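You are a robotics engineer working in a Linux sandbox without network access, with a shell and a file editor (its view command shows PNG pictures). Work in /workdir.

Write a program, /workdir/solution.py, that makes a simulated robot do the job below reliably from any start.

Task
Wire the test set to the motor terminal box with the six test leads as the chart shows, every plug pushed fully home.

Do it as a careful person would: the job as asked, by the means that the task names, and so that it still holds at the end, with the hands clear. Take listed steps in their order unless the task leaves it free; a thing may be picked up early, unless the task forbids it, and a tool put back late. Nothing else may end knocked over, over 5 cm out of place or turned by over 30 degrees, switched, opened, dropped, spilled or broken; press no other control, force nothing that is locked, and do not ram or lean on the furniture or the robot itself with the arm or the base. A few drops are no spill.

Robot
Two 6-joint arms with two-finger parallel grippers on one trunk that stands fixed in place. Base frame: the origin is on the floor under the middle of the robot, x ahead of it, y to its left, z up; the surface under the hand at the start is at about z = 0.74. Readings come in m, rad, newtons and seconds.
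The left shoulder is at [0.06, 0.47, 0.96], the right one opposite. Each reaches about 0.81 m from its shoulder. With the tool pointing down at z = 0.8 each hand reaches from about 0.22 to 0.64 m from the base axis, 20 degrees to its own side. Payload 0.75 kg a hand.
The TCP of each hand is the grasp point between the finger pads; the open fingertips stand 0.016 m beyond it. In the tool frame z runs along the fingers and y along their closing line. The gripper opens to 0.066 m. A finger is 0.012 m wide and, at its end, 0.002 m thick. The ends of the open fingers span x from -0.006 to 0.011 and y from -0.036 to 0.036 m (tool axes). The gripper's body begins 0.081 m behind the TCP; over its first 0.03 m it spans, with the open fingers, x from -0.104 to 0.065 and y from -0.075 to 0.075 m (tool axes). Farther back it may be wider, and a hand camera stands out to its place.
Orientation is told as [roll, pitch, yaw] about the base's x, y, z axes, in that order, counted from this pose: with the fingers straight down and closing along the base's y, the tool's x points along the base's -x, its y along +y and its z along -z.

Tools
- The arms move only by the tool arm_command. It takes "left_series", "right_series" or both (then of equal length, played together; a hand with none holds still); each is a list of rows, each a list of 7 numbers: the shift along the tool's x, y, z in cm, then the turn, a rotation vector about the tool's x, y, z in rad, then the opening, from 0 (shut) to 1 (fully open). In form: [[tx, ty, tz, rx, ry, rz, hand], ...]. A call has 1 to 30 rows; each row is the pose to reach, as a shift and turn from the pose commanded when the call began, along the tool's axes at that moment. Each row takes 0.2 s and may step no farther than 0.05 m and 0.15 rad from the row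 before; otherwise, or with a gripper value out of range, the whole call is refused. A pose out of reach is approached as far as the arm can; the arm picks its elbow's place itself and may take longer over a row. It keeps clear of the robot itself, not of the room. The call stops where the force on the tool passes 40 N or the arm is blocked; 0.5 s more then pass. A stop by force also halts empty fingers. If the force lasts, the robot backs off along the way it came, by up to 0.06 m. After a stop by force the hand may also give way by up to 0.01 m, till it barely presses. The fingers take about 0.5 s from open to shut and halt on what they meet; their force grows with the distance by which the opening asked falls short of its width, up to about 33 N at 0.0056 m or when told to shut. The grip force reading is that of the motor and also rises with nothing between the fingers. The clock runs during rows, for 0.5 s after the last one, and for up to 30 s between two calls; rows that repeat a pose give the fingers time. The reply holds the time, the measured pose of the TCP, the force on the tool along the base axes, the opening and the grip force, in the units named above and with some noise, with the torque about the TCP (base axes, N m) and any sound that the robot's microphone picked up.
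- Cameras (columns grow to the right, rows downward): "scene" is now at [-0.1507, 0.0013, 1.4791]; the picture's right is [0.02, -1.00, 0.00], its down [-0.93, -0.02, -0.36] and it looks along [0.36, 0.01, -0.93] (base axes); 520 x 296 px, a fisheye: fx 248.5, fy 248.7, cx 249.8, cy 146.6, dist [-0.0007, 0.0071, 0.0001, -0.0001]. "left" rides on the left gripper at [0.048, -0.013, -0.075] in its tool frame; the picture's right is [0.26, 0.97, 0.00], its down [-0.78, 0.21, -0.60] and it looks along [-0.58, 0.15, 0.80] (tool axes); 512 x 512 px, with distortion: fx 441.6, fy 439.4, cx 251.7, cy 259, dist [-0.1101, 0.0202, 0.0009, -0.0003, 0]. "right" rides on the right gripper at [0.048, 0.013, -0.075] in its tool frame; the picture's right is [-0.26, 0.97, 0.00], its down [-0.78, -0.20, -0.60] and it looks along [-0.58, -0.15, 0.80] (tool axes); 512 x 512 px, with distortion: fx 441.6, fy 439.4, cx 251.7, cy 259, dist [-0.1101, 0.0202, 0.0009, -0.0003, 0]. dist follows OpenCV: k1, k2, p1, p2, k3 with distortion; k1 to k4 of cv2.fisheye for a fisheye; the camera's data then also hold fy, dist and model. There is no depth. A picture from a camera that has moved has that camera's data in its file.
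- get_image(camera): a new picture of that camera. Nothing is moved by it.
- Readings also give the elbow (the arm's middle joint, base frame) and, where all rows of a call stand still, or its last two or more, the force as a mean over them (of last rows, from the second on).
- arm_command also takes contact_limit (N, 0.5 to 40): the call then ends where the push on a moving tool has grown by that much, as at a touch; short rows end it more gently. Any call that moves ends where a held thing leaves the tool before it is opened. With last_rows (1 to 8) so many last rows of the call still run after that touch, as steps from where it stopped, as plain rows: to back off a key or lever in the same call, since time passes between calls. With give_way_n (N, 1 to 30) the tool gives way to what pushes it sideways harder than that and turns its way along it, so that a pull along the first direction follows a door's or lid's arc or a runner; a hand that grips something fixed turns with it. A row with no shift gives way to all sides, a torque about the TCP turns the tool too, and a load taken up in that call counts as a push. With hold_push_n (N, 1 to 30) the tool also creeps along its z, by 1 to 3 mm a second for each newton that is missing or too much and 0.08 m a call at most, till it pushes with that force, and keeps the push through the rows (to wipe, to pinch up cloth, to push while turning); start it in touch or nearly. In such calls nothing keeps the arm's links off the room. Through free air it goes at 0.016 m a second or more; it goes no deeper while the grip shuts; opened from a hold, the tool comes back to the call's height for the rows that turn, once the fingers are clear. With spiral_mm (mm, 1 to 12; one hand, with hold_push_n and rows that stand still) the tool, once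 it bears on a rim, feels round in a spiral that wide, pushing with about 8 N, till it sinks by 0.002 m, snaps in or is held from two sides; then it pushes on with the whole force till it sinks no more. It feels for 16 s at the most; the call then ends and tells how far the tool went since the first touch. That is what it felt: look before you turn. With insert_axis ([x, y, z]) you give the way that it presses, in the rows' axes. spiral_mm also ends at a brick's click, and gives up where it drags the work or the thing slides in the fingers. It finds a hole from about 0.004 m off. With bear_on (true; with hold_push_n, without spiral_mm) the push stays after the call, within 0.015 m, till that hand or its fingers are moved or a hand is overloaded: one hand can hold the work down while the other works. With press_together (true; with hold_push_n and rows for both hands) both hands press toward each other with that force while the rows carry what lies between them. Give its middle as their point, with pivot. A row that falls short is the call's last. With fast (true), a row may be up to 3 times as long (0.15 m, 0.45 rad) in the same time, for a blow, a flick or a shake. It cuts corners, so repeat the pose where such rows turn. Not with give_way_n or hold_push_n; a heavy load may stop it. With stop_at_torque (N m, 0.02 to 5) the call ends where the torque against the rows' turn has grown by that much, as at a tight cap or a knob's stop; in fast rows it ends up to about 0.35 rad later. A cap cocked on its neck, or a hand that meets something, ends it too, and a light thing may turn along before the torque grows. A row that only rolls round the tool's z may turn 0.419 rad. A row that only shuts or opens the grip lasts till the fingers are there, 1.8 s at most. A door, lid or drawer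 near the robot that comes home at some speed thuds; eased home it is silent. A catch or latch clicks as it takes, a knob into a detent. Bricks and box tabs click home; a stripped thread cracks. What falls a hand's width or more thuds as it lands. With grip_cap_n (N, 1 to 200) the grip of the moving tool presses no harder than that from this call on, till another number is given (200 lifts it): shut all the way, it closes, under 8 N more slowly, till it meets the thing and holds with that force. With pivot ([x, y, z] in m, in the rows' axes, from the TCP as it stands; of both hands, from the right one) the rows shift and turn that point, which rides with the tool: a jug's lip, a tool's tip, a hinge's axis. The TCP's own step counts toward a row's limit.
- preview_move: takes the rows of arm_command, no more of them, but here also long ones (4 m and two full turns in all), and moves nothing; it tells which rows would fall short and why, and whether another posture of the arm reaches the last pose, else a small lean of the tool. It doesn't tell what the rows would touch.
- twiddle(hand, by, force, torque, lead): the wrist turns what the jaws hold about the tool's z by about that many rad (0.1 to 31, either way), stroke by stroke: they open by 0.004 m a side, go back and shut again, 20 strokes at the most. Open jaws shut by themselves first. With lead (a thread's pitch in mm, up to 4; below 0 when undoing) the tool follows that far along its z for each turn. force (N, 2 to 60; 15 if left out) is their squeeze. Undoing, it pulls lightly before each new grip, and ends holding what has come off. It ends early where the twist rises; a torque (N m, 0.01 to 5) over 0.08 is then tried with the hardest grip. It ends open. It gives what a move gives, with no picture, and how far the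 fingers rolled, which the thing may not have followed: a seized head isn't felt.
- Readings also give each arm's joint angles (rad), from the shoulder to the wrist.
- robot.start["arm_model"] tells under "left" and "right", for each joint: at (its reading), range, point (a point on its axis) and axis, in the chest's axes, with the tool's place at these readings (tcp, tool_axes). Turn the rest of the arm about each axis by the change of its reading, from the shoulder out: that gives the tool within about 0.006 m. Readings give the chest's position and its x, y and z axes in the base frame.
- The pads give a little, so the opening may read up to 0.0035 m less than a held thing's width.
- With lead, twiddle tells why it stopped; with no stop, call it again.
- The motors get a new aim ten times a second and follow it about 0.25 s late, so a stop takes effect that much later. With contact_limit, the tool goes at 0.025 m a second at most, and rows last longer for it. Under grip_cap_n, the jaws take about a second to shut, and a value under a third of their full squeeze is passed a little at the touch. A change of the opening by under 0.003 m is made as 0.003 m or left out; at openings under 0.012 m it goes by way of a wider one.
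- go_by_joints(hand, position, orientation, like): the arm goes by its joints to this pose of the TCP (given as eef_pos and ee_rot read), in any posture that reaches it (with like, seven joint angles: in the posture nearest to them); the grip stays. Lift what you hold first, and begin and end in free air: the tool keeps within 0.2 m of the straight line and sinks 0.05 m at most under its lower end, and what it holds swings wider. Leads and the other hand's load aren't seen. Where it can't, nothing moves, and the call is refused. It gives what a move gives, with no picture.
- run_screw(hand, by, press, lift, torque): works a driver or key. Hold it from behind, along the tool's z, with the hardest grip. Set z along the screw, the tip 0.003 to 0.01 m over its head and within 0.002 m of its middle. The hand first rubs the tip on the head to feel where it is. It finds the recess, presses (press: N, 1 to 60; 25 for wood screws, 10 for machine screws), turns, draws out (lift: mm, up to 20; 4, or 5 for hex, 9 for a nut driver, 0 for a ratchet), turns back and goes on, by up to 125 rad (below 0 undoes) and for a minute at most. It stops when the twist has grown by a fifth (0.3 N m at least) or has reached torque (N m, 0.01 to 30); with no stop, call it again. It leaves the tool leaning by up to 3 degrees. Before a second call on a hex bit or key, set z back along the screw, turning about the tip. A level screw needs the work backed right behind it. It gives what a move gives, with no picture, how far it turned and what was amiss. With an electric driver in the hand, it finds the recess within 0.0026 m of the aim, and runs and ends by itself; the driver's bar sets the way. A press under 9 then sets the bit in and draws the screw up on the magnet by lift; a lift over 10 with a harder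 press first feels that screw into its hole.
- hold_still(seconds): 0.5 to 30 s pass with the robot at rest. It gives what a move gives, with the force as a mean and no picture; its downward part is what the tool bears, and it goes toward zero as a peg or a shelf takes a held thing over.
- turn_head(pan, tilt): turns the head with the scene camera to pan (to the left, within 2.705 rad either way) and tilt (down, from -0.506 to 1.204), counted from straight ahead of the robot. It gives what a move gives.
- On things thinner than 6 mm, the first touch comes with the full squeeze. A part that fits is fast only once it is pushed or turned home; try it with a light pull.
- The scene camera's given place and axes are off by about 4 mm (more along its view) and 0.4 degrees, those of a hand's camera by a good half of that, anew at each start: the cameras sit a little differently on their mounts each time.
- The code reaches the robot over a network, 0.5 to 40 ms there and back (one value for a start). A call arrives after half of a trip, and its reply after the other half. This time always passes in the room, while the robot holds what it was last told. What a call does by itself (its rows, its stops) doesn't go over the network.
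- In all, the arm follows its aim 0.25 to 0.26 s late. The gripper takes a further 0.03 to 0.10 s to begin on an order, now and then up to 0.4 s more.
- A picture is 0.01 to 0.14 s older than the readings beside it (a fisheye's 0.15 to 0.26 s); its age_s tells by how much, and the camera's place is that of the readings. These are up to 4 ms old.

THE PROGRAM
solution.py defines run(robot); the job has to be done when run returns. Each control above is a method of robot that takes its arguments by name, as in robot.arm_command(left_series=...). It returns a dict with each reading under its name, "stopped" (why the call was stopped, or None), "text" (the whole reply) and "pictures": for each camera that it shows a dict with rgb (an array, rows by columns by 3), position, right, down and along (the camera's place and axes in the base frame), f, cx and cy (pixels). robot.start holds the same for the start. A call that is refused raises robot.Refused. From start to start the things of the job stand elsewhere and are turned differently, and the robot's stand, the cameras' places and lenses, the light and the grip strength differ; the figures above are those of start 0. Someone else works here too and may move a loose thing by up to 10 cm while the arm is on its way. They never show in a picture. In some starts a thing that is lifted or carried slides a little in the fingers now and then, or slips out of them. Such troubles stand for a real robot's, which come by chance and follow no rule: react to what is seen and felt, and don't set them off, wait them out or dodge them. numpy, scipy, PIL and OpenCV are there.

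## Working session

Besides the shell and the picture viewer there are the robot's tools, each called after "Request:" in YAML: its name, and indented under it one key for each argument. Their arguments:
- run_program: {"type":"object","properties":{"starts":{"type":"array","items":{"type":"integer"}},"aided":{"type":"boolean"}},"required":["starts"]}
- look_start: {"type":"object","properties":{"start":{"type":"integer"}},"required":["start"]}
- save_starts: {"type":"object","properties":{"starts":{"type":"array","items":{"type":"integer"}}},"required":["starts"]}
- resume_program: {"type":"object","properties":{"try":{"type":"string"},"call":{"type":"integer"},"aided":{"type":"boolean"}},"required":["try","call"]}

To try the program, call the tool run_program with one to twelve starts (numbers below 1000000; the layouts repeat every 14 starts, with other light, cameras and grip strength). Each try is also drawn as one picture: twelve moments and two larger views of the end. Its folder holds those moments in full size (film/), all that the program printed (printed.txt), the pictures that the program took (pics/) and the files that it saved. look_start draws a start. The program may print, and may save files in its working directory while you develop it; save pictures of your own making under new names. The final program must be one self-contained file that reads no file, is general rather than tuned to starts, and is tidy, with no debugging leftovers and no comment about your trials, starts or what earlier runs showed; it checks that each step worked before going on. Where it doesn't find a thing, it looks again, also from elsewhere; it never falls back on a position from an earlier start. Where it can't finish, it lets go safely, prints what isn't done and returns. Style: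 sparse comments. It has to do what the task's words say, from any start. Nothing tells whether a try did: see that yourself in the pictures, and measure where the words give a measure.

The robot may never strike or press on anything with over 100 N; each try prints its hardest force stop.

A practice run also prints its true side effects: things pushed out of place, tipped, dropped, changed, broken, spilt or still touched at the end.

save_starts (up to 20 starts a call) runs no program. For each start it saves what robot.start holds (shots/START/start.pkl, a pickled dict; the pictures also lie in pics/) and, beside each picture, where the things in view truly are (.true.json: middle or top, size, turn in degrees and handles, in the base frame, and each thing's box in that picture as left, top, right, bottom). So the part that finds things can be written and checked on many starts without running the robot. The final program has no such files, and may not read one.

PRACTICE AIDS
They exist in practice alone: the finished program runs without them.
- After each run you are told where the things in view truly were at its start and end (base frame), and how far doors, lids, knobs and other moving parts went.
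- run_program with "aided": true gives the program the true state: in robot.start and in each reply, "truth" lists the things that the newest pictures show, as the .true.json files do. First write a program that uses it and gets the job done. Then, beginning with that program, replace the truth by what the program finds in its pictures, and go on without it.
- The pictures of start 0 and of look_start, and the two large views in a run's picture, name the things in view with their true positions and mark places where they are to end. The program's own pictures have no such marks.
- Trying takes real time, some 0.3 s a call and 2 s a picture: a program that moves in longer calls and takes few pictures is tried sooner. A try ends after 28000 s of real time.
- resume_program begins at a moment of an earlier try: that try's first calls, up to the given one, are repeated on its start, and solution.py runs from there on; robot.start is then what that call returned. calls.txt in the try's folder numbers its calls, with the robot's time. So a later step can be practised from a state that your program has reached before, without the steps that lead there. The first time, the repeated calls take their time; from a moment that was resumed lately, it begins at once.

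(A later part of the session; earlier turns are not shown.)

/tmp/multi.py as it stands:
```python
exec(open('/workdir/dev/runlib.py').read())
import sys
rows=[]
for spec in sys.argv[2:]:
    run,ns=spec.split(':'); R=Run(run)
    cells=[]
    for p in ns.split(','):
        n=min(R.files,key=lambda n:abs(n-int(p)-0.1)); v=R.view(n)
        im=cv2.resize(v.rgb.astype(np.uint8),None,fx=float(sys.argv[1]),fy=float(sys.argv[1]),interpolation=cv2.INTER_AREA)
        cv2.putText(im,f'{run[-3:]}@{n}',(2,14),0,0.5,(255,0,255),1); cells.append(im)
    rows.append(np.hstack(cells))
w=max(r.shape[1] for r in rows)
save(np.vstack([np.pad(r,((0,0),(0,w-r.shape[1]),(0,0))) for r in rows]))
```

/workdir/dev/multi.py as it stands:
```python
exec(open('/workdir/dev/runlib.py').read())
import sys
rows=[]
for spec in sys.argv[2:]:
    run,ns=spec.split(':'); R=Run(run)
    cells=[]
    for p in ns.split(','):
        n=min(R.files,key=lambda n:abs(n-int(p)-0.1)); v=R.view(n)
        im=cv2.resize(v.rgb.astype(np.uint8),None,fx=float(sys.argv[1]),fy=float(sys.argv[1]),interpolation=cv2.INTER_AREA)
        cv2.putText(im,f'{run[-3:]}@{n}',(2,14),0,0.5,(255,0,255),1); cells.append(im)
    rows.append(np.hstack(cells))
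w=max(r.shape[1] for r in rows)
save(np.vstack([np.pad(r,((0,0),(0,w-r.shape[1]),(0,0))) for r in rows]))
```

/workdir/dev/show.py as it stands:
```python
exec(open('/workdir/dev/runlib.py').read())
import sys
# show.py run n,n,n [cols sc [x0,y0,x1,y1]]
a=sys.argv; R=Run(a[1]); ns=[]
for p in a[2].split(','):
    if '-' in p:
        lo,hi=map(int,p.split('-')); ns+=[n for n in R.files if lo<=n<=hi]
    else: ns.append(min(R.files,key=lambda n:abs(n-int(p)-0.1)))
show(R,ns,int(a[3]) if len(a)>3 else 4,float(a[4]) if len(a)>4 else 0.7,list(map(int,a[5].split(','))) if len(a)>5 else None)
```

View /workdir/dev/v.png

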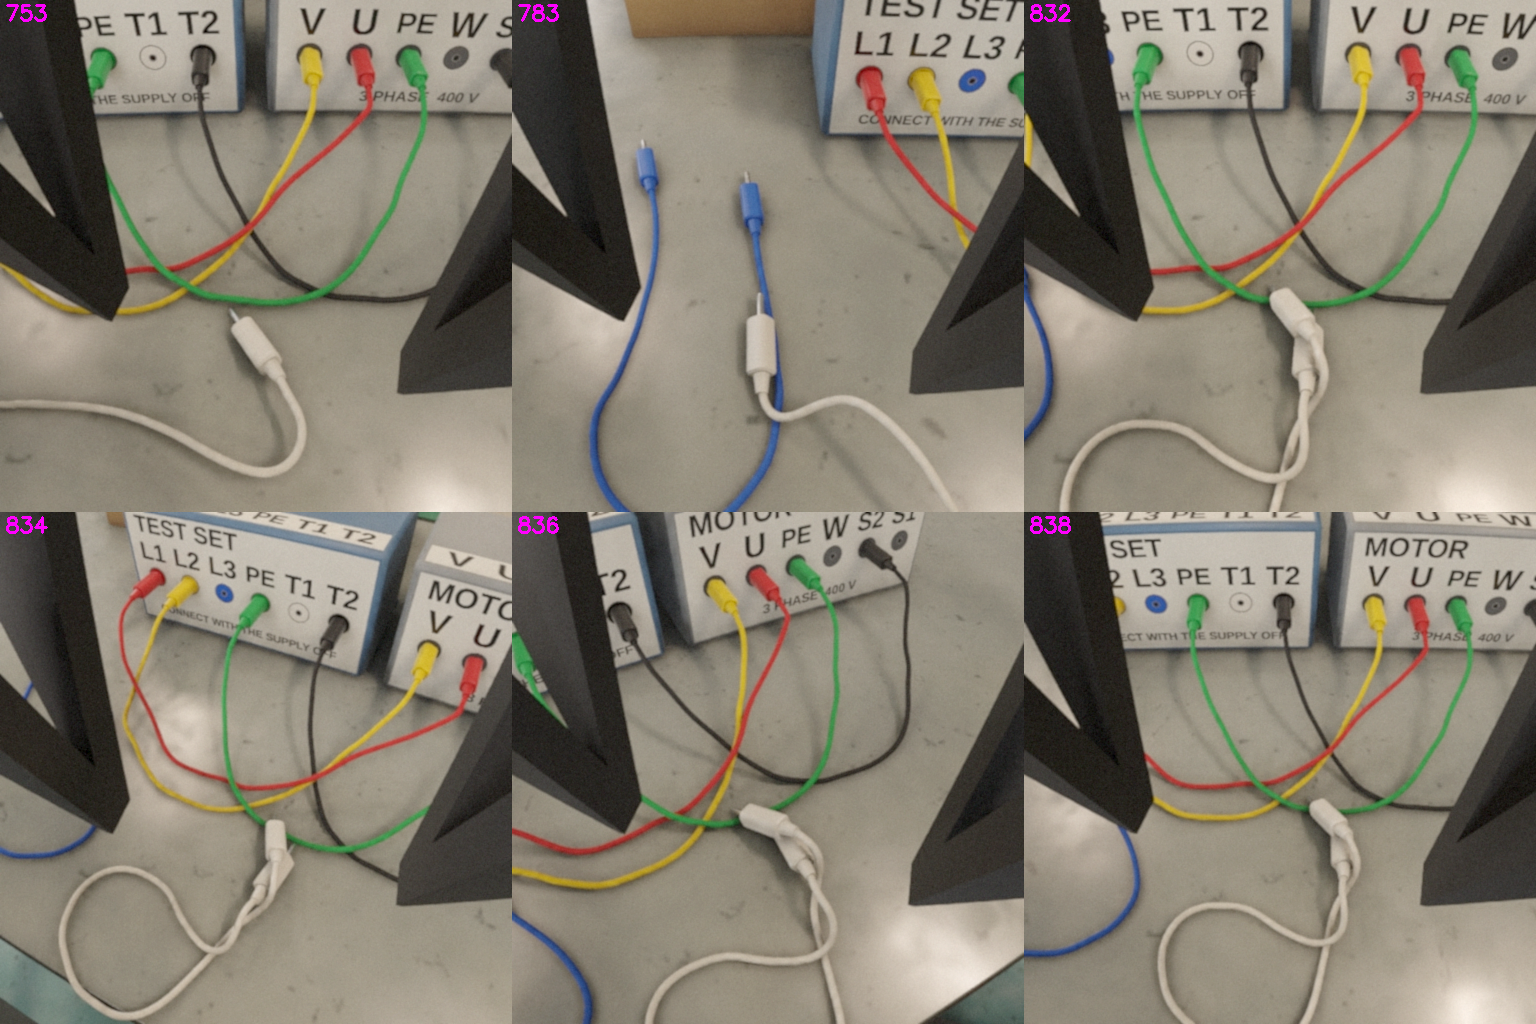

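```bash
cd /workdir; grep -n "get_image" runs/032_start284/calls.txt | awk -F: '$1>=740 && $1<=960' | cut -c1-40 | tr '\n' ';' | cut -c1-1500; echo; ls runs/032_start284/pics | sed -n '1,5p'; sed -n '/^\[800\]/,/^\[877\]/p' runs/032_start284/log.txt | grep -v "stride\|creep\|track" | cut -c1-220 | head -120
```

```text
748:748 851.2 s get_image;750:750 854.5 s get_image;752:752 858.9 s get_image;754:754 860.4 s get_image;763:763 870.1 s get_image;777:777 884.3 s get_image;779:779 886.3 s get_image;781:781 888.3 s get_image;783:783 890.2 s get_image;785:785 892.2 s get_image;787:787 894.2 s get_image;789:789 896.2 s get_image;791:791 898.1 s get_image;793:793 900.1 s get_image;795:795 901.6 s get_image;797:797 903.0 s get_image;800:800 905.7 s get_image;805:805 911.5 s get_image;807:807 914.8 s get_image;809:809 918.1 s get_image;814:814 924.4 s get_image;816:816 927.0 s get_image;818:818 930.1 s get_image;820:820 933.5 s get_image;822:822 936.0 s get_image;829:829 944.8 s get_image;831:831 948.1 s get_image;833:833 951.4 s get_image;835:835 954.0 s get_image;837:837 956.5 s get_image;845:845 966.1 s get_image;847:847 969.5 s get_image;849:849 972.9 s get_image;851:851 975.5 s get_image;859:859 985.6 s get_image;861:861 989.0 s get_image;863:863 992.7 s get_image;865:865 994.4 s get_image;876:876 1006.3 s get_image;882:882 1012.8 s get_image;892:892 1025.7 s get_image;894:894 1028.3 s get_image;896:896 1031.4 s get_image;898:898 1034.7 s get_image;900:900 1038.0 s get_image;902:902 1039.3 s get_image;913:913 1051.1 s get_image;925:925 1063.3 s get_image;937:937 1080.8 s get_image;939:939 1083.2 s get_image;941:941 1086.3 s get_image;943:943 1089.5 s get_image;945:945 1091.7 s get_image;947:947 1094.0 s get_image;

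000_left.json
000_left.png
000_right.json
000_right.png
000_scene.json
[800] seat [  -1.5    0.2    0.5 -418.    -4.1   -2.6] [0.7412 0.     0.9259] [1. 0. 1.]
[800] == seated white (0, 4) True 0.01552
[801]   mv left [500.1 179.5 851.7] q [0.62, 0.61, 1.4, -0.13, 0.98, 0.71] lag [ 1.3 -5.3 20.3] F [ 8.3 -5.1 -2.6] op 0.0244 
[802]   mv left [494.7 181.3 870.4] q [0.62, 0.57, 1.39, -0.12, 1.04, 0.71] lag [ 3.8 -8.  25.4] F [-0.3  0.9 -4.6] op 0.0244 
[803]   mv left [495.4 180.4 870.9] q [0.62, 0.57, 1.39, -0.12, 1.03, 0.71] lag [ 3.8 -3.7 18.3] F [ 4.5 -2.1 -1.3] op 0.0244 
[804]   mv left [271.7 133.8 886.5] q [0.99, 0.27, 1.8, 0.05, 1.1, 0.71] lag [-2.6 -3.3 10.8] F [ 4.6 -6.2 -1.1] op 0.0659 
[805] cand white [0.325  0.1398 0.7464] -45.61 0.8109
[805] cand white [0.441  0.2078 0.7464] 26.92 0.6925
[805] plugs white [([325.0, 140.0], -46, 0.81)]
[806]   mv left [267.5 -22.3 941.6] q [1.15, 0.67, 0.94, 0.05, 1.55, 0.88] lag [-2.8 -5.7 11. ] F [-4.2 10.8 -1.7] op 0.0659 
[807] == lay white left [0.325  0.1398] -46 to [ 0.35 -0.05] -40 0.4065
[808]   mv left [321.9 145.4 796.2] q [0.88, 0.42, 1.95, 0.01, 0.62, 0.1] lag [ 6.1 -6.6  7.3] F [-3.9  4.7  1.9] op 0.0235 
[809] cand white [0.323  0.1318 0.7464] -37.28 0.8061
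[809] refit [0.254  0.5122 0.3   ] [1.  1.  0.2] 0.3051
[809] !! setback the white plug is not where it was
[810]   mv left [314.1 146.1 830.4] q [0.88, 0.35, 1.95, 0.02, 0.7, 0.09] lag [ 2.7 -7.  15.6] F [ 1.4 -2.  -4.5] op 0.0235 
[811]   mv left [312.3 149.1 860.3] q [0.88, 0.28, 1.94, 0.02, 0.78, 0.09] lag [ 2.9 -8.5 16.7] F [ 0.4  0.8 -4.7] op 0.0235 
[812]   mv left [310.4 151.2 871.4] q [0.88, 0.25, 1.94, 0.02, 0.81, 0.09] lag [ 1.4 -5.4 12.7] F [ 1.2 -2.6 -1.8] op 0.0235 
[813]   mv left [266.9 136.1 888. ] q [0.99, 0.25, 1.83, 0.05, 1.09, 0.71] lag [ 0.8 -6.3  5.6] F [-3.4  6.  -0.1] op 0.0659 
[814] cand white [0.325  0.1398 0.7464] -45.57 0.7974
[814] cand white [0.433  0.2038 0.7464] -153.2 0.6726
[814] plugs white []
[815]   mv left [246.8  97.9 948.6] q [1.08, 0.25, 1.62, 0.05, 1.31, 1.25] lag [-0.5 -5.1  7.9] F [-2.9  6.7 -1.5] op 0.0659 
[816] cand white [0.325  0.1418 0.7464] -48.39 0.7432
[816] cand white [0.477  0.0758 0.7464] 172.5 0.7009
[816] plugs white [([325.0, 142.0], -48, 0.74)]
[817]   mv left [264.6 -23.5 941.6] q [1.16, 0.68, 0.93, 0.05, 1.56, 0.88] lag [-0.8 -4.3 10.3] F [-4.6 10.8 -2.3] op 0.0659 
[818] == lay white left [0.325  0.1418] -48 to [ 0.35 -0.05] -40 0.4042
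[819]   mv left [321.4 149.6 795.2] q [0.87, 0.42, 1.97, 0.04, 0.61, 0.02] lag [ 6.8 -5.5  7.6] F [-3.2  4.6  1. ] op 0.0244 
[820] cand white [0.323  0.1318 0.7464] -34.8 0.7929
[820] refit [0.2185 0.4375 0.3226] [1. 1. 1.] 0.2768
[820] hover [325.  141.8 746.4] -48.39 0
[821]   mv left [323.3 145.5 776.4] q [0.87, 0.49, 1.96, 0.03, 0.54, -0.01] lag [ 8.7 -4.   5.4] F [-5.5  4.8  5. ] op 0.0244 
[822] refit [0.4018 0.5217 0.24  ] [1. 1. 1.] 0.3779
[822] hover [325.  141.8 746.4] -48.39 0
[823]   mv left [323.5 145.2 780.9] q [0.87, 0.49, 1.96, 0.02, 0.53, -0.01] lag [  8.   -6.8 -20. ] F [-1.   1.2  3.8] op 0.0241 stopped in row 4 (left hand): the force on the tool passed its limit at 54 N (the readings 
[823] !! setback the left hand met something
[824]   mv left [320.5 149.8 805.8] q [0.87, 0.41, 1.97, 0.02, 0.59, -0.0] lag [ 3.4 -3.3 12.9] F [ 4.7 -4.6 -3.6] op 0.0244  stops so far: 1, the hardest at 54 N
[825]   mv left [318.  154.5 831.1] q [0.87, 0.35, 1.97, 0.01, 0.66, 0.01] lag [ 5.2 -6.6 16.7] F [ 1.4  0.6 -3.8] op 0.0244  stops so far: 1, the hardest at 54 N
[826]   mv left [316.6 155.9 859.6] q [0.87, 0.28, 1.96, 0.01, 0.74, 0.01] lag [ 5.2 -6.  17.4] F [-0.1  0.6 -4.1] op 0.0244  stops so far: 1, the hardest at 54 N
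[827]   mv left [314.6 157.4 871.5] q [0.87, 0.25, 1.96, 0.02, 0.77, 0.01] lag [ 3.  -3.  12.1] F [ 2.2 -2.2 -1.7] op 0.0244  stops so far: 1, the hardest at 54 N
[828]   mv left [267.2 138.9 884.4] q [0.99, 0.26, 1.84, 0.05, 1.08, 0.72] lag [ 1.7 -6.   8.3] F [-3.4  5.9  0. ] op 0.0659  stops so far: 1, the hardest at 54 N
[829] cand white [0.327  0.1378 0.7464] -43.73 0.8117
[829] cand white [0.433  0.2038 0.7464] -150.5 0.6662
[829] plugs white [([327.0, 138.0], -44, 0.81)]
[830]   mv left [264.  -23.3 941.1] q [1.16, 0.67, 0.94, 0.05, 1.55, 0.88] lag [ 1.4 -3.9 11.8] F [-4.1  9.7 -1.2] op 0.0659  stops so far: 1, the hardest at 54 N
[831] == lay white left [0.327  0.1378] -44 to [ 0.35 -0.05] -40 0.4033
[832]   mv left [315.8 145.4 795.7] q [0.9, 0.42, 1.97, -0.01, 0.61, 0.15] lag [ 6.9 -5.7  8.1] F [-3.4  3.8  1.8] op 0.0239  stops so far: 1, the hardest at 54 N
[833] cand white [0.327  0.1298 0.7464] -36.89 0.7987
[833] refit [0.25   0.5    0.4762] [1. 1. 1.] 0.3383
[833] hover [327.  137.8 746.4] -43.73 0
[834]   mv left [315.9 142.8 773.9] q [0.9, 0.49, 1.97, -0.02, 0.53, 0.15] lag [ 4.1 -0.9  4.7] F [-0.7 -1.2  2.3] op 0.0239  stops so far: 1, the hardest at 54 N
[835] cand white [0.327  0.1218 0.7464] -44.51 0.6919
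[835] refit [0.4783 0.6842 0.1364] [0.6 1.  1. ] 0.4002
[835] hover [327.  137.8 746.4] -43.73 0
[836]   mv left [318.9 141.4 775.7] q [0.87, 0.5, 1.96, -0.02, 0.5, 0.11] lag [ 6.6 -4.6  7.4] F [-4.3  3.3  2.8] op 0.0239  stops so far: 1, the hardest at 54 N
[837] cand white [0.331  0.1298 0.7464] 136.8 0.6787
[837] refit [0.5094 0.6    0.6957] [1. 1. 1.] 0.5615
[837] hover [327.  137.8 746.4] -43.73 0
[838]   mv left [318.9 140.1 768.3] q [0.87, 0.53, 1.95, -0.01, 0.49, 0.09] lag [ 7.1 -5.3 -5.3] F [-15.4  17.9  30.7] op 0.0237  stops so far: 1, the hardest at 54 N
[838] landed [-0.3 -0.3 10.9]
[838] !! setback the fingers did not get down beside the white plug
[839]   mv left [315.5 144.2 793.3] q [0.88, 0.45, 1.96, -0.02, 0.55, 0.1] lag [ 1.7 -4.  13.2] F [ 4.1 -4.9 -3.3] op 0.0239  stops so far: 1, the hardest at 54 N
[840]   mv left [312.4 148.1 819.7] q [0.88, 0.38, 1.97, -0.02, 0.61, 0.1] lag [ 0.8 -4.  13.3] F [ 4.4 -4.5 -3.6] op 0.0239  stops so far: 1, the hardest at 54 N
[841]   mv left [310.3 151.2 847.1] q [0.88, 0.31, 1.97, -0.01, 0.69, 0.09] lag [ 2.8 -7.8 16.7] F [-0.1  0.3 -4.7] op 0.0239  stops so far: 1, the hardest at 54 N
[842]   mv left [306.5 155.  874.1] q [0.88, 0.24, 1.96, -0.0, 0.77, 0.08] lag [ 2.8 -7.8 16.8] F [ 0.7  1.5 -4. ] op 0.0239  stops so far: 1, the hardest at 54 N
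[843]   mv left [306.5 153.7 874.8] q [0.88, 0.24, 1.96, 0.0, 0.76, 0.08] lag [ 1.4 -3.4  9.9] F [ 4.3 -4.4 -0.4] op 0.0239  stops so far: 1, the hardest at 54 N
[844]   mv left [269.7 136.1 886.9] q [0.99, 0.26, 1.82, 0.04, 1.08, 0.71] lag [ 1.6 -6.5  7.7] F [-3.   6.1 -0.1] op 0.0655  stops so far: 1, the hardest at 54 N
[845] cand white [0.333  0.1398 0.7464] -36.64 0.8348
[845] cand white [0.433  0.2038 0.7464] -153.2 0.6695
[845] plugs white [([333.0, 140.0], -37, 0.83)]
[846]   mv left [265.2 -23.6 942.7] q [1.16, 0.67, 0.93, 0.05, 1.55, 0.88] lag [ 0.4 -3.3 10.7] F [-4.7 10.2 -1.9] op 0.0655  stops so far: 1, the hardest at 54 N
[847] == lay white left [0.333  0.1398] -37 to [ 0.35 -0.05] -40 0.4045
[848]   mv left [306.5 157.7 797.8] q [0.9, 0.38, 2.03, -0.04, 0.59, 0.31] lag [ 7.2 -3.3  5. ] F [-2.1  2.1  1.5] op 0.0242  stops so far: 1, the hardest at 54 N
[849] cand white [0.333  0.1318 0.7464] -31.42 0.805
[849] refit [0.3333 0.52   0.4615] [1. 1. 1.] 0.3907
[849] hover [333.  139.8 746.4] -36.64 0
[850]   mv left [310.1 155.5 775.1] q [0.89, 0.45, 2.03, -0.05, 0.51, 0.29] lag [ 6.4 -2.1  5. ] F [-2.2  1.3  2.2] op 0.0242  stops so far: 1, the hardest at 54 N
[851] cand white [0.337  0.1278 0.7464] -35.21 0.692
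[851] refit [0.3604 0.5238 0.52  ] [1. 1. 1.] 0.4222
[851] hover [333.  139.8 746.4] -36.64 0
[852]   mv left [309.6 156.6 766.4] q [0.89, 0.48, 2.03, -0.08, 0.48, 0.31] lag [ 8.4 -6.  -5.7] F [-14.5  16.2  32. ] op 0.0239 stopped in row 6 (left hand): the force on the tool passed its limit at 41 N (the readings 
[852] !! setback the left hand met something
[853]   mv left [305.9 160.9 790.5] q [0.9, 0.41, 2.04, -0.08, 0.54, 0.32] lag [ 1.2 -4.6 12.9] F [ 3.1 -3.9 -4.7] op 0.0242  stops so far: 2, the hardest at 54 N
[854]   mv left [302.7 162.2 817.3] q [0.9, 0.34, 2.05, -0.07, 0.61, 0.31] lag [ 1.6 -4.1 14.2] F [ 3.2 -3.7 -3.9] op 0.0242  stops so far: 2, the hardest at 54 N
[855]   mv left [300.4 164.4 845.9] q [0.9, 0.26, 2.04, -0.06, 0.69, 0.3] lag [ 3.  -6.7 15.9] F [-0.6  0.5 -3.7] op 0.0242  stops so far: 2, the hardest at 54 N
[856]   mv left [296.7 168.5 873.4] q [0.9, 0.19, 2.03, -0.05, 0.77, 0.3] lag [ 2.8 -7.2 15.7] F [ 0.9  1.3 -4.7] op 0.0242  stops so far: 2, the hardest at 54 N
[857]   mv left [296.8 167.  873.9] q [0.9, 0.19, 2.03, -0.05, 0.77, 0.29] lag [ 1.6 -2.1  8.9] F [ 3.2 -4.5 -0.2] op 0.0242  stops so far: 2, the hardest at 54 N
[858]   mv left [276.5 137.9 884.8] q [0.97, 0.27, 1.81, 0.05, 1.08, 0.69] lag [ 0.8 -5.8  8.3] F [-3.1  6.3  0.1] op 0.0659  stops so far: 2, the hardest at 54 N
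[859] cand white [0.333  0.1378 0.7464] -38.21 0.8207
[859] cand white [0.433  0.2038 0.7464] -153.2 0.6738
[859] plugs white [([333.0, 138.0], -38, 0.82)]
[860]   mv left [264.9 -23.2 941.5] q [1.16, 0.67, 0.94, 0.05, 1.55, 0.87] lag [ 0.3 -3.2 11.5] F [-4.1 10.8 -1.7] op 0.0659  stops so far: 2, the hardest at 54 N
[861] == lay white left [0.333  0.1378] -38 to [ 0.35 -0.05] -40 0.4039
[862]   mv left [321.7 148.  795.2] q [0.92, 0.37, 2.12, -0.32, 0.32, 0.55] lag [ 6.9 -4.8  5.8] F [-3.3  4.2  2.7] op 0.0237  stops so far: 2, the hardest at 54 N
[863] refit [1.  0.8 1. ] [0.9 1.  1. ] 0.9297
[863] hover [328.6 138.  754.9] -32.72 0.004374
[864]   mv left [325.3 143.6 782.2] q [0.94, 0.41, 2.09, -0.42, 0.35, 0.77] lag [ 1.9 -7.7  6.5] F [-2.1  5.2  2.7] op 0.0237  stops so far: 2, the hardest at 54 N
[865] refit [0.9898 0.625  0.8571] [1. 1. 1.] 0.8814
[865] hover [330.  136.1 752.1] -33.15 0.002412
[866]   mv left [330.5 136.8 762.1] q [0.93, 0.49, 2.06, -0.48, 0.29, 0.82] lag [ 6.5 -5.   5.8] F [-3.1  4.   3.5] op 0.0237  stops so far: 2, the hardest at 54 N
[866] landed [ 0.4  0.8 -1.5]
[867]   mv left [331.  135.7 758.9] q [0.93, 0.5, 2.06, -0.51, 0.28, 0.84] lag [-1.1 -1.9  2.2] F [0.9 0.6 4.9] op 0.0235  stops so far: 2, the hardest at 54 N
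[867] landed [ 0.9 -0.3 -4.7]
[868]   mv left [330.9 135.5 758.8] q [0.93, 0.5, 2.06, -0.52, 0.28, 0.86] lag [ 0.1 -2.4 -0.5] F [-3.6  4.5 13.6] op 0.0232  stops so far: 2, the hardest at 54 N
[868] landed [ 0.9 -0.5 -4.8]
[869]   mv left [331.7 135.8 759. ] q [0.93, 0.5, 2.06, -0.53, 0.28, 0.86] lag [ 3.1 -4.6  8.4] F [-0.05  0.19  0.08] op 0.0237  stops so far: 2, the hardest at 54 N
[870]   mv left [332.1 136.  759.1] q [0.93, 0.5, 2.06, -0.54, 0.28, 0.87] lag [ 2.7 -4.8  8.3] F [ 0.54 -0.42  0.11] op 0.0126  stops so far: 2, the hardest at 54 N
[871]   mv left [327.5 138.7 768.9] q [0.94, 0.46, 2.08, -0.48, 0.3, 0.82] lag [ 0.9 -4.8 12.8] F [ 3.3 -4.3 -5.3] op 0.0126  stops so far: 2, the hardest at 54 N
[872]   mv left [314.2 147.4 769. ] q [0.96, 0.43, 2.14, -0.55, 0.29, 0.91] lag [ 0.3 -4.7 12.2] F [ 4.9 -4.4 -4.3] op 0.0126  stops so far: 2, the hardest at 54 N
[873]   mv left [304.4 154.6 775.7] q [0.97, 0.39, 2.18, -0.56, 0.28, 0.93] lag [ 0.6 -5.3 11.4] F [ 3.  -4.2 -6.1] op 0.0126  stops so far: 2, the hardest at 54 N
[874]   mv left [297.7 158.7 797.1] q [0.98, 0.31, 2.21, -0.48, 0.33, 0.86] lag [-0.1 -4.5 10.2] F [ 3.4 -5.2 -4.7] op 0.0126  stops so far: 2, the hardest at 54 N
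[875]   mv left [293.7 160.6 807. ] q [0.98, 0.28, 2.22, -0.43, 0.35, 0.81] lag [ 0.2 -4.  10.6] F [ 3.3 -4.9 -4.5] op 0.0126  stops so far: 2, the hardest at 54 N
[876] held [  -2.8   -0.     6.  -168.9  316.4   15.9] [1. 0. 1.] [0.8 0.  1. ] [0.81, 0.64, 0.77]
[876] fouled 0.1188
[876] !! setback another cable came up with the white plug
[877]   mv left [310.8 159.  800.2] q [0.99, 0.34, 2.15, -0.58, 0.44, 1.07] lag [ 3.1 -6.7  5.5] F [-3.4  5.2  1.6] op 0.0126  stops so far: 2, the hardest at 54 N
```

```bash
cd /workdir; python dev/show.py 032_start284 805,809,820,822,837,851,863,876,892 3 1
```

```text
(no output)
```

View /workdir/dev/v.png

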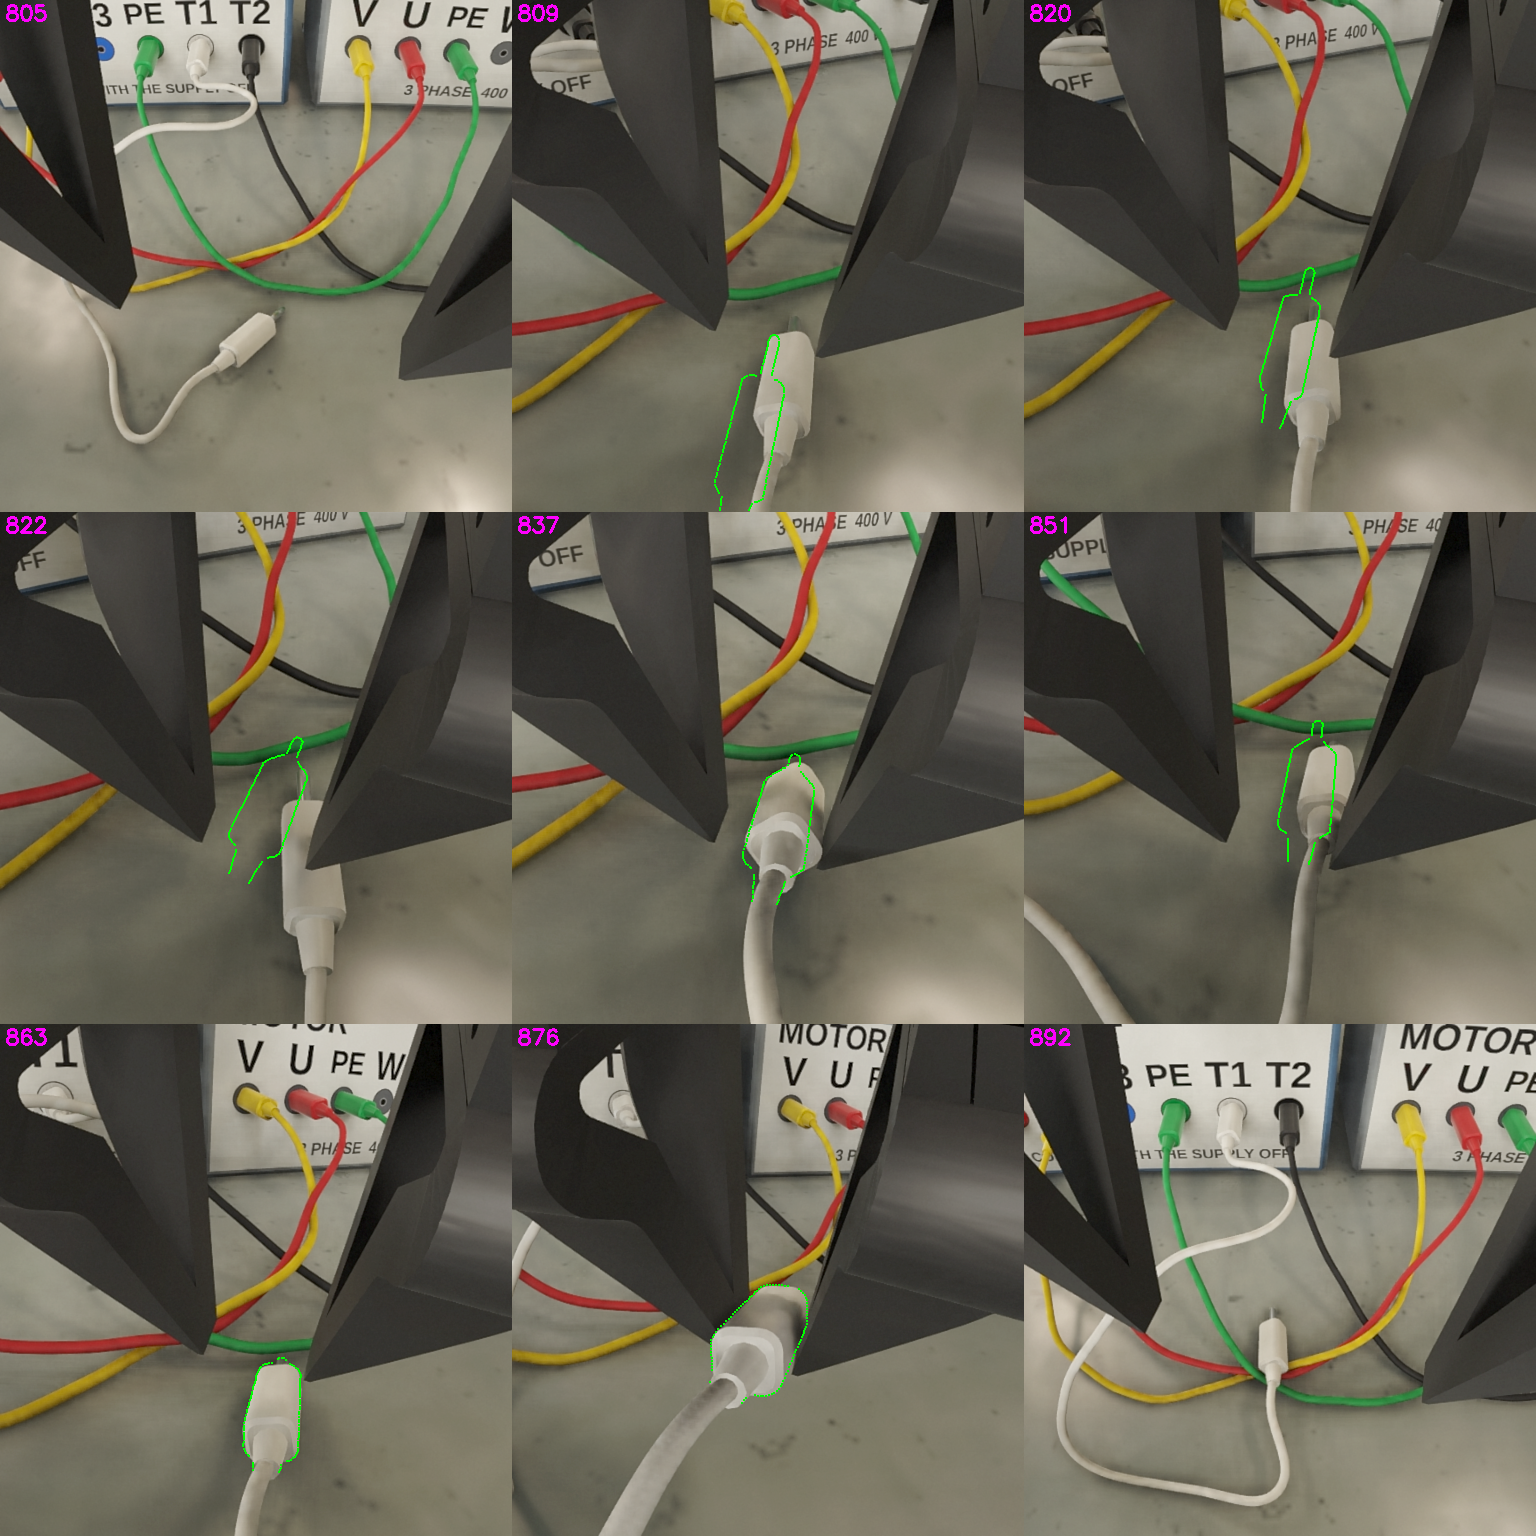

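```bash
cd /workdir; ls dev; cat dev/show.py; cat dev/build.py; sed -n 1,60p dev/dbg.py 2>/dev/null
```

```text
aid.py
base.py
build.py
cam.py
cams.py
dbg.py
dry.py
e1.py
e2.py
e3.py
e4.py
e5.py
ev_find.py
fing.py
id1.py
id2.py
id3.py
kin.py
lg.sh
lib.py
m_hand0.png
m_hand12.png
m_hand4.png
m_hand8.png
m_scene.png
mkresume.py
mont.py
mt.py
multi.py
ov.py
pan0.py
pan1.py
pp.pkl
pushes.py
relearn.py
rows.npy
runlib.py
show.py
t1.py
t10.py
t11.py
t12.py
t13.py
t14.py
t15.py
t16.py
t2.py
t20.py
t21.py
t22.py
t23.py
t24.py
t25.py
t26.py
t27.py
t28.py
t29.py
t3.py
t30.py
t31.py
t32.py
t33.py
t34.py
t35.py
t36.py
t37.py
t38.py
t39.py
t4.py
t40.py
t41.py
t42.py
t43.py
t44.py
t45.py
t46.py
t47.py
t48.py
t49.py
t5.py
t50.py
t51.py
t52.py
t53.py
t54.py
t55.py
t56.py
t57.py
t6.py
t7.py
t8.py
t9.py
trk.py
v.png
v2.png
x_collect.py
exec(open('/workdir/dev/runlib.py').read())
import sys
# show.py run n,n,n [cols sc [x0,y0,x1,y1]]
a=sys.argv; R=Run(a[1]); ns=[]
for p in a[2].split(','):
    if '-' in p:
        lo,hi=map(int,p.split('-')); ns+=[n for n in R.files if lo<=n<=hi]
    else: ns.append(min(R.files,key=lambda n:abs(n-int(p)-0.1)))
show(R,ns,int(a[3]) if len(a)>3 else 4,float(a[4]) if len(a)>4 else 0.7,list(map(int,a[5].split(','))) if len(a)>5 else None)
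import sys,glob,re
# usage: build.py [final | dev [extra.py]]
mode=sys.argv[1]
text="".join(open(f).read() for f in sorted(glob.glob('/workdir/src/*.py')))
if mode=='final':
    text="".join(l for l in text.splitlines(True) if not re.match(r'\s*dbg\w*\(',l))
    text=text.rstrip()+"\n"
else:
    text+="\n"+open('/workdir/dev/dbg.py').read()
    for f in sys.argv[2:]: text+="\n"+open(f).read()
    text+='''
_run = run
def run(robot):
    import traceback
    try: _run(_Spy(robot))
    except Exception: dbg(traceback.format_exc()); print(traceback.format_exc()[-900:])
    finally: dbg_save()
'''
compile(text,'solution.py','exec')
open('/workdir/solution.py','w').write(text)
print(len(text.splitlines()),'lines')
import pickle as _pk, time as _tm
_LOG, _EV, _N, _VIEWS = [], [], [0], []
_T, _T0 = {}, _tm.time()
def _fmt(x):
    if isinstance(x, np.ndarray): return np.array2string(x, precision=4 if np.abs(x).max(initial=0) < 1 else 1, suppress_small=True, max_line_width=300)
    if isinstance(x, (float, np.floating)): return "%.4g" % x
    return str(x)
def dbg(*a):
    s = " ".join(_fmt(x) for x in a); _LOG.append("[%d] %s" % (_N[0], s))
    if globals().get("ECHO"): print(s)
def _flush():
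    while _VIEWS:
        k, v = _VIEWS.pop(); _EV[k]["final"] = v.pose.copy()
def dbg_view(arm, view):
    _flush()
    _VIEWS.append((len(_EV), view)); _EV.append(dict(kind="view", n=_N[0], arm=arm.name, pose=view.pose.copy(), mount=arm.mount.copy(), opening=arm.opening, q=arm.q.copy(), offset=arm.offset.copy()))
def dbg_move(arm, r):
    options = {}
    _EV.append(dict(kind="move", n=_N[0], arm=arm.name, aim=arm.aim.copy(), q=arm.q.copy(), options=options, stopped=r["stopped"], force=arm.force, tool=arm.tool, opening=arm.opening))
    extra = [l for l in r["text"].split("\n") if not l.startswith(("left_", "right_", "time_s", "chest", "head pan", "left joints", "right joints"))]
    dbg("  mv", arm.name, arm.tool[:3, 3] * 1e3, "q", arm.q.round(2).tolist(), "lag", (arm.aim[:3, 3] - arm.reading[:3, 3]) * 1e3, "F", arm.force, "op", arm.opening, r["stopped"] or "", *extra)
def dbg_data(kind, **kw):
    _EV.append(dict(kind=kind, n=_N[0], **kw))
class _Spy:
    def __init__(s, r): s._r = r; s.start = r.start; s.Refused = r.Refused; s.truth = r.start.get("truth")
    def __getattr__(s, k):
        f = getattr(s._r, k)
        def g(**kw):
            if k != "preview_move": _N[0] += 1
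            if _N[0] > globals().get("CAP", 1600): raise RuntimeError("call cap")
            t = _tm.time(); r = f(**kw); _T[k] = _T.get(k, 0) + _tm.time() - t
            if r.get("truth"): s.truth = r["truth"]; _EV.append(dict(kind="truth", n=_N[0], truth=r["truth"]))
            return r
        return g
def dbg_save():
    dbg("== time", round(_tm.time() - _T0), {k: round(v) for k, v in _T.items()})
    _flush()
    open("log.txt", "w").write("\n".join(_LOG) + "\n"); _pk.dump(_EV, open("ev.pkl", "wb"))
```

```bash
cd /workdir; cat dev/runlib.py; grep -h "refit" runs/03[0-2]_start*/log.txt | awk '{print $NF}' | python -c "
import sys,numpy as np
a=np.array([float(x) for x in sys.stdin]); print(len(a), np.histogram(a,[-9,0.3,0.5,0.65,0.8,0.88,1.1]))"; grep "refit" runs/02[89]_start*/log.txt runs/03[0-2]_start*/log.txt | awk '$NF<0.65' | cut -c1-150
```

```text
exec(open('/workdir/dev/lib.py').read())
class Run:
    def __init__(s,name):
        s.dir=sorted(glob.glob(f'/workdir/runs/{name}*'))[0]; s.ev=pickle.load(open(s.dir+'/ev.pkl','rb'))
        files=[f for f in sorted(glob.glob(s.dir+'/pics/*.png'),key=lambda f:int(os.path.basename(f).split('_')[0])) if 'scene' not in f and not os.path.basename(f).startswith('000')]
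        s.vev=[e for e in s.ev if e['kind']=='view']; s.files={e['n']:f for e,f in zip(s.vev,files)}; s.vev={e['n']:e for e in s.vev}
        if len(files)!=len(s.vev): print('mismatch',len(files),len(s.vev))
    def view(s,n):
        e=s.vev[n]; v=View(load(s.files[n])); v.pose=e.get('final',e['pose']); v.mount=e['mount']; v.opening=e['opening']; hide_fingers(v,e['mount'],e['opening']); return v
    def data(s,n,kind): return [e for e in s.ev if e['n']==n and e['kind']==kind]

def show(name,ns,cols=4,sc=0.8,box=None,gamma=0.7):
    R=Run(name) if isinstance(name,str) else name; out=[]
    for n in ns:
        v=R.view(n); im=cv2.resize(255*(v.rgb/255)**gamma,None,fx=sc,fy=sc,interpolation=cv2.INTER_CUBIC if sc>1 else cv2.INTER_AREA)
        for d in R.data(n,'fit')[-1:]: draw(v,d['T'],im,(0,255,0) if d.get('colour')!='green' else (255,0,255),sc)
        im=im[::-1,::-1]
        if box: im=im[int(box[1]*sc):int(box[3]*sc),int(box[0]*sc):int(box[2]*sc)]
        im=np.ascontiguousarray(im.clip(0,255).astype(np.uint8)); cv2.putText(im,str(n),(5,20),0,0.7,(255,0,255),2); out.append(im)
    save(tile(out,cols))

_view=Run.view
def _patched(s,n):
    v=_view(s,n)
    if s.dir.endswith('014_start12') and v.mount[1,3]<0 and n>16:
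        v.old=v.mount; v.mount=pickle.load(open('/tmp/mounts.pkl','rb'))[('014_start12',0)]; hide_fingers(v,v.mount,v.opening)
    return v
Run.view=_patched
1828 (array([   1,   13,   11,   29,   70, 1704]), array([-9.  ,  0.3 ,  0.5 ,  0.65,  0.8 ,  0.88,  1.1 ]))
runs/028_start228/log.txt:[631] refit [0.4649 0.0455 0.5417] [1. 1. 1.] 0.4204
runs/028_start228/log.txt:[640] refit [0.4098 0.5    0.2   ] [1.  1.  0.8] 0.3708
runs/028_start228/log.txt:[642] refit [0.6606 0.125  0.4815] [0.9 1.  1. ] 0.5351
runs/028_start234/log.txt:[520] refit [0.4237 0.     0.1724] [1. 1. 1.] 0.2882
runs/029_start203/log.txt:[795] refit [0.5 0.6 1. ] [1. 1. 1.] 0.6269
runs/029_start246/log.txt:[723] refit [0.1406 0.     0.5625] [0.6 0.4 1. ] 0.2244
runs/029_start246/log.txt:[727] refit [0.1 1.  0.8] [1. 1. 1.] 0.4237
runs/031_start200/log.txt:[798] refit [0.5526 0.5652 0.6207] [1. 1. 1.] 0.5712
runs/031_start207/log.txt:[959] refit [0.3962 0.     0.2778] [1. 1. 1.] 0.3067
runs/031_start207/log.txt:[961] refit [0.5789 0.3333 0.8182] [1. 1. 1.] 0.6004
runs/031_start207/log.txt:[963] refit [0.5667 0.     0.8   ] [1. 0. 1.] 0.6114
runs/031_start207/log.txt:[965] refit [0.6105 0.2    0.8889] [1. 1. 1.] 0.6139
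runs/032_start200/log.txt:[768] refit [0.7568 0.3333 0.4375] [0.7 1.  1. ] 0.6105
runs/032_start200/log.txt:[770] refit [0.5138 0.1111 0.7   ] [1. 1. 1.] 0.4982
runs/032_start200/log.txt:[772] refit [0.5 1.  0.6] [1. 1. 1.] 0.6101
runs/032_start270/log.txt:[1390] refit [0.5536 0.5909 0.625 ] [1. 1. 1.] 0.5715
runs/032_start270/log.txt:[1392] refit [0.625  0.5714 0.6087] [1. 1. 1.] 0.6113
runs/032_start270/log.txt:[1394] refit [0.5283 0.4667 0.65  ] [1. 1. 1.] 0.5492
runs/032_start284/log.txt:[809] refit [0.254  0.5122 0.3   ] [1.  1.  0.2] 0.3051
runs/032_start284/log.txt:[820] refit [0.2185 0.4375 0.3226] [1. 1. 1.] 0.2768
runs/032_start284/log.txt:[822] refit [0.4018 0.5217 0.24  ] [1. 1. 1.] 0.3779
runs/032_start284/log.txt:[833] refit [0.25   0.5    0.4762] [1. 1. 1.] 0.3383
runs/032_start284/log.txt:[835] refit [0.4783 0.6842 0.1364] [0.6 1.  1. ] 0.4002
runs/032_start284/log.txt:[837] refit [0.5094 0.6    0.6957] [1. 1. 1.] 0.5615
runs/032_start284/log.txt:[849] refit [0.3333 0.52   0.4615] [1. 1. 1.] 0.3907
runs/032_start284/log.txt:[851] refit [0.3604 0.5238 0.52  ] [1. 1. 1.] 0.4222
runs/032_start284/log.txt:[941] refit [0.661  0.72   0.5455] [1. 1. 1.] 0.6346
runs/032_start284/log.txt:[945] refit [0.3884 0.3333 0.5   ] [1. 1. 1.] 0.403
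runs/032_start284/log.txt:[947] refit [0.4435 0.48   0.3333] [1. 1. 1.] 0.4214
runs/032_start284/log.txt:[1206] refit [0.4    0.875  0.4231] [1.  0.4 1. ] 0.4739
runs/032_start284/log.txt:[1208] refit [0.3956 0.8571 0.3182] [0.8 0.4 1. ] 0.4438
runs/032_start284/log.txt:[1210] refit [0.4    0.3889 0.3478] [0.8 1.  1. ] 0.3829
```

```bash
cd /workdir; cat dev/lib.py | head -40; cat src/b_fit.py | sed -n 1,104p; python dev/multi.py 0.6 028_start228:631,640 028_start234:520 029_start246:723 031_start200:798 031_start207:959,961 032_start200:768,770 032_start270:1390 032_start284:941,945,1206,1210
```

```text
import glob, json, pickle, os
os.chdir('/workdir')
for _f in sorted(glob.glob('src/*.py'))+['dev/dbg.py']: exec(compile(open(_f).read(),_f,'exec'))
np.set_printoptions(suppress=True,precision=4,linewidth=200)
def load(f):
    d=json.load(open(f[:-4]+'.json')); d['rgb']=cv2.imread(f)[...,::-1].copy(); return d
class Fake:
    def __init__(s,i): s.start=pickle.load(open(f'shots/{i}/start.pkl','rb'))
def save(im,f='dev/v.png'): cv2.imwrite(f,np.clip(im,0,255).astype(np.uint8)[...,::-1])
def tile(ims,cols):
    H=max(i.shape[0] for i in ims);W=max(i.shape[1] for i in ims)
    ims=[np.pad(i,((0,H-i.shape[0]),(0,W-i.shape[1]),(0,0))) for i in ims]
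    while len(ims)%cols: ims.append(np.zeros_like(ims[0]))
    return np.vstack([np.hstack(ims[i:i+cols]) for i in range(0,len(ims),cols)])
def draw(v,T,im=None,col=(255,0,255),sc=1):
    im=v.rgb.copy() if im is None else im
    p,n,k=plug_outline(v,T)
    for u in (v.lens(apply(T,p))+0.5)*sc-0.5:
        x,y=u.round().astype(int)
        if 0<=x<im.shape[1] and 0<=y<im.shape[0]: im[y:y+2,x:x+2]=col
    return im
def crop(v,T,half=60,sc=3,col=(255,0,255)):
    im=cv2.resize(v.rgb,None,fx=sc,fy=sc,interpolation=cv2.INTER_CUBIC); draw(v,T,im,col,sc)
    x,y=(v.lens(T[:3,3])*sc).astype(int); h=half*sc
    return np.pad(im,((h,h),(h,h),(0,0)))[y:y+2*h,x:x+2*h][::-1,::-1]
# ---------------------------------------------------------------- fitting models to pictures

def solve_pose(view, T, points, found, normals, prior, spread, about, noise=1.0):
    """Robustly move T (thing in the camera frame) till its points lie on the lines found.

    spread tells how far T may stray from the prior, along and around the axes of the frame `about`.
    """
    def residuals(M):
        stray = gap(np.eye(4), inv(about) @ M @ inv(prior) @ about)
        return ((view.lens(apply(M, points)) - found) * normals).sum(1) / noise, stray / spread

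    T, prior, about = (tidy(M) for M in (T, prior, about))
    moves = [about @ nudge(step) @ inv(about) for step in np.eye(6) * 1e-5]
    for width in (8, 4, 2, 1, 1, 1):
        miss, stray = residuals(T)
        r = np.r_[miss, stray]
        J = np.array([np.concatenate(residuals(M @ T)) - r for M in moves]).T / 1e-5
        weight = np.r_[1 / (1 + (miss / width) ** 2), np.ones(6)]
        T = about @ nudge(-np.linalg.solve(J.T * weight @ J, J.T * weight @ r)) @ inv(about) @ T
    return T, np.abs(residuals(T)[0]) * noise


def outline(view, T, corners, spacing=3.0):
    """Points along the silhouette of a convex solid, with their outward normals in the picture."""
    uv = view.lens(apply(T, corners))
    ring = cv2.convexHull(uv.astype(np.float32), returnPoints=False).ravel()
    ring = np.r_[ring, ring[0]]
    steps = np.diff(uv[ring], axis=0)
    run = np.r_[0, np.cumsum(np.linalg.norm(steps, axis=1) + 1e-9)]
    at = np.arange(spacing / 2, run[-1], spacing)
    points = np.stack([np.interp(at, run, corners[ring, k]) for k in range(3)], 1)
    side = steps[np.searchsorted(run, at) - 1]
    normals = np.c_[side[:, 1], -side[:, 0]] / np.linalg.norm(side, axis=1, keepdims=True)
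    normals *= np.sign(((view.lens(apply(T, points)) - uv.mean(0)) * normals).sum(1, keepdims=True))
    return points, normals


def find_edges(free, image, uv, normals, reach, polarity=0):
    """The strongest edge within reach along each normal: its place and strength (0 where hidden).

    polarity 1 asks for an edge that gets darker outward, -1 for brighter, 0 for any change of colour.
    """
    step = max(0.5, reach / 16)
    offsets = np.arange(-reach - 2 * step, reach + 2.1 * step, step)
    line = uv[:, None] + normals[:, None] * offsets[None, :, None]
    along = normals[:, None, ::-1] * [1, -1]
    profile = sum(sample(image, line + k * along) for k in (-1, 0, 1)) / 3
    slope = ndi.gaussian_filter1d(profile, max(1.0, 0.8 / step), axis=1, order=1) / step
    slope = np.maximum(-polarity * slope, 0) if polarity else np.sqrt((slope ** 2).mean(2))
    seen = sample(free, line) > 0.99
    rated = slope * np.exp(-0.5 * (offsets / reach) ** 2) * seen
    crest = (slope[:, 1:-1] >= slope[:, :-2]) & (slope[:, 1:-1] >= slope[:, 2:])
    k = (rated[:, 1:-1] * crest).argmax(1) + 1
    i = np.arange(len(k))
    shift = offsets[k] + step * peak_offset(slope[i, k - 1], slope[i, k], slope[i, k + 1])
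    usable = crest[i, k - 1] & seen[i, k - 1] & seen[i, k + 1] & seen[:, len(offsets) // 2]
    return uv + normals * shift[:, None], slope[i, k] * usable


def finger_corners(side, opening, back=-0.045):
    """The wedge of one finger in the tool frame."""
    points = []
    for z in np.linspace(0.0165, back, 5):
        up = 0.0165 - z
        for x in (0.0069 + 0.195 * up, -0.0036 - 0.39 * up):
            points += [(x, side * (opening / 2 + out), z) for out in (0.115 * up, 0.0012 + 0.46 * up)]
    return np.array(points)


def not_hidden(view, T, solids, margin=3):
    """A mask of what these convex solids, at pose T in the camera frame, leave to be seen."""
    mask = np.zeros(view.free.shape, np.uint8)
    for corners in solids:
        cv2.fillConvexPoly(mask, cv2.convexHull(view.lens(apply(T, corners)).round().astype(np.int32)), 1)
    return 1 - cv2.dilate(mask, np.ones((2 * margin + 1,) * 2, np.uint8)).astype(np.float32)


def hide_fingers(view, mount, opening, margin=3, sides=(1, -1)):
    root = np.array([(0.0145, 0.006, -0.03), (0.0145, 0.045, -0.03), (-0.01, 0.045, -0.03), (0.02, 0.008, -0.05), (-0.02, 0.04, -0.05)])
    solids = [finger_corners(side, opening) for side in sides] + [(root + (0, opening / 2, 0)) * (1, side, 1) for side in sides]
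    view.free = not_hidden(view, inv(mount), solids, margin)


def fit_mount(views, mount, opening):
    """Where the camera really sits on its hand, from the fingertips in these pictures; also the share of their outline found."""
    view, prior, fits = views[0], inv(mount), []
    image = np.mean([np.log(v.rgb.mean(2) + 20) for v in views], 0) * 100
    for shift in itertools.product((0, -0.004, 0.004), (0, -0.004, 0.004), [0]):
        T = shifted(prior, shift)
        for reach in (20, 10, 4, 2):
            parts = [outline(view, T, finger_corners(side, opening), 2.0) for side in (1, -1)]
            points, normals = (np.vstack(x) for x in zip(*parts))
            uv = view.lens(apply(T, points))
            found, strength = find_edges(np.ones_like(view.free), image, uv, normals, reach, -1)
            shown = (points[:, 2] > -0.004) & (np.abs(uv - np.array(image.shape[::-1]) / 2).max(1) < 0.48 * len(image))
            keep = shown & (strength > 2)
            if keep.sum() < 60:
                break
            T, miss = solve_pose(view, T, points[keep], found[keep], normals[keep], prior, np.r_[[0.003] * 3, [2e-4] * 3], np.eye(4))
        else:
            fits.append((inv(T), (strength[keep] * (miss < 1.5)).sum() / shown.sum(), (miss < 1.5).sum() / shown.sum()))
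    return max(fits, key=lambda fit: fit[1], default=(mount, 0, 0))[::2]
```

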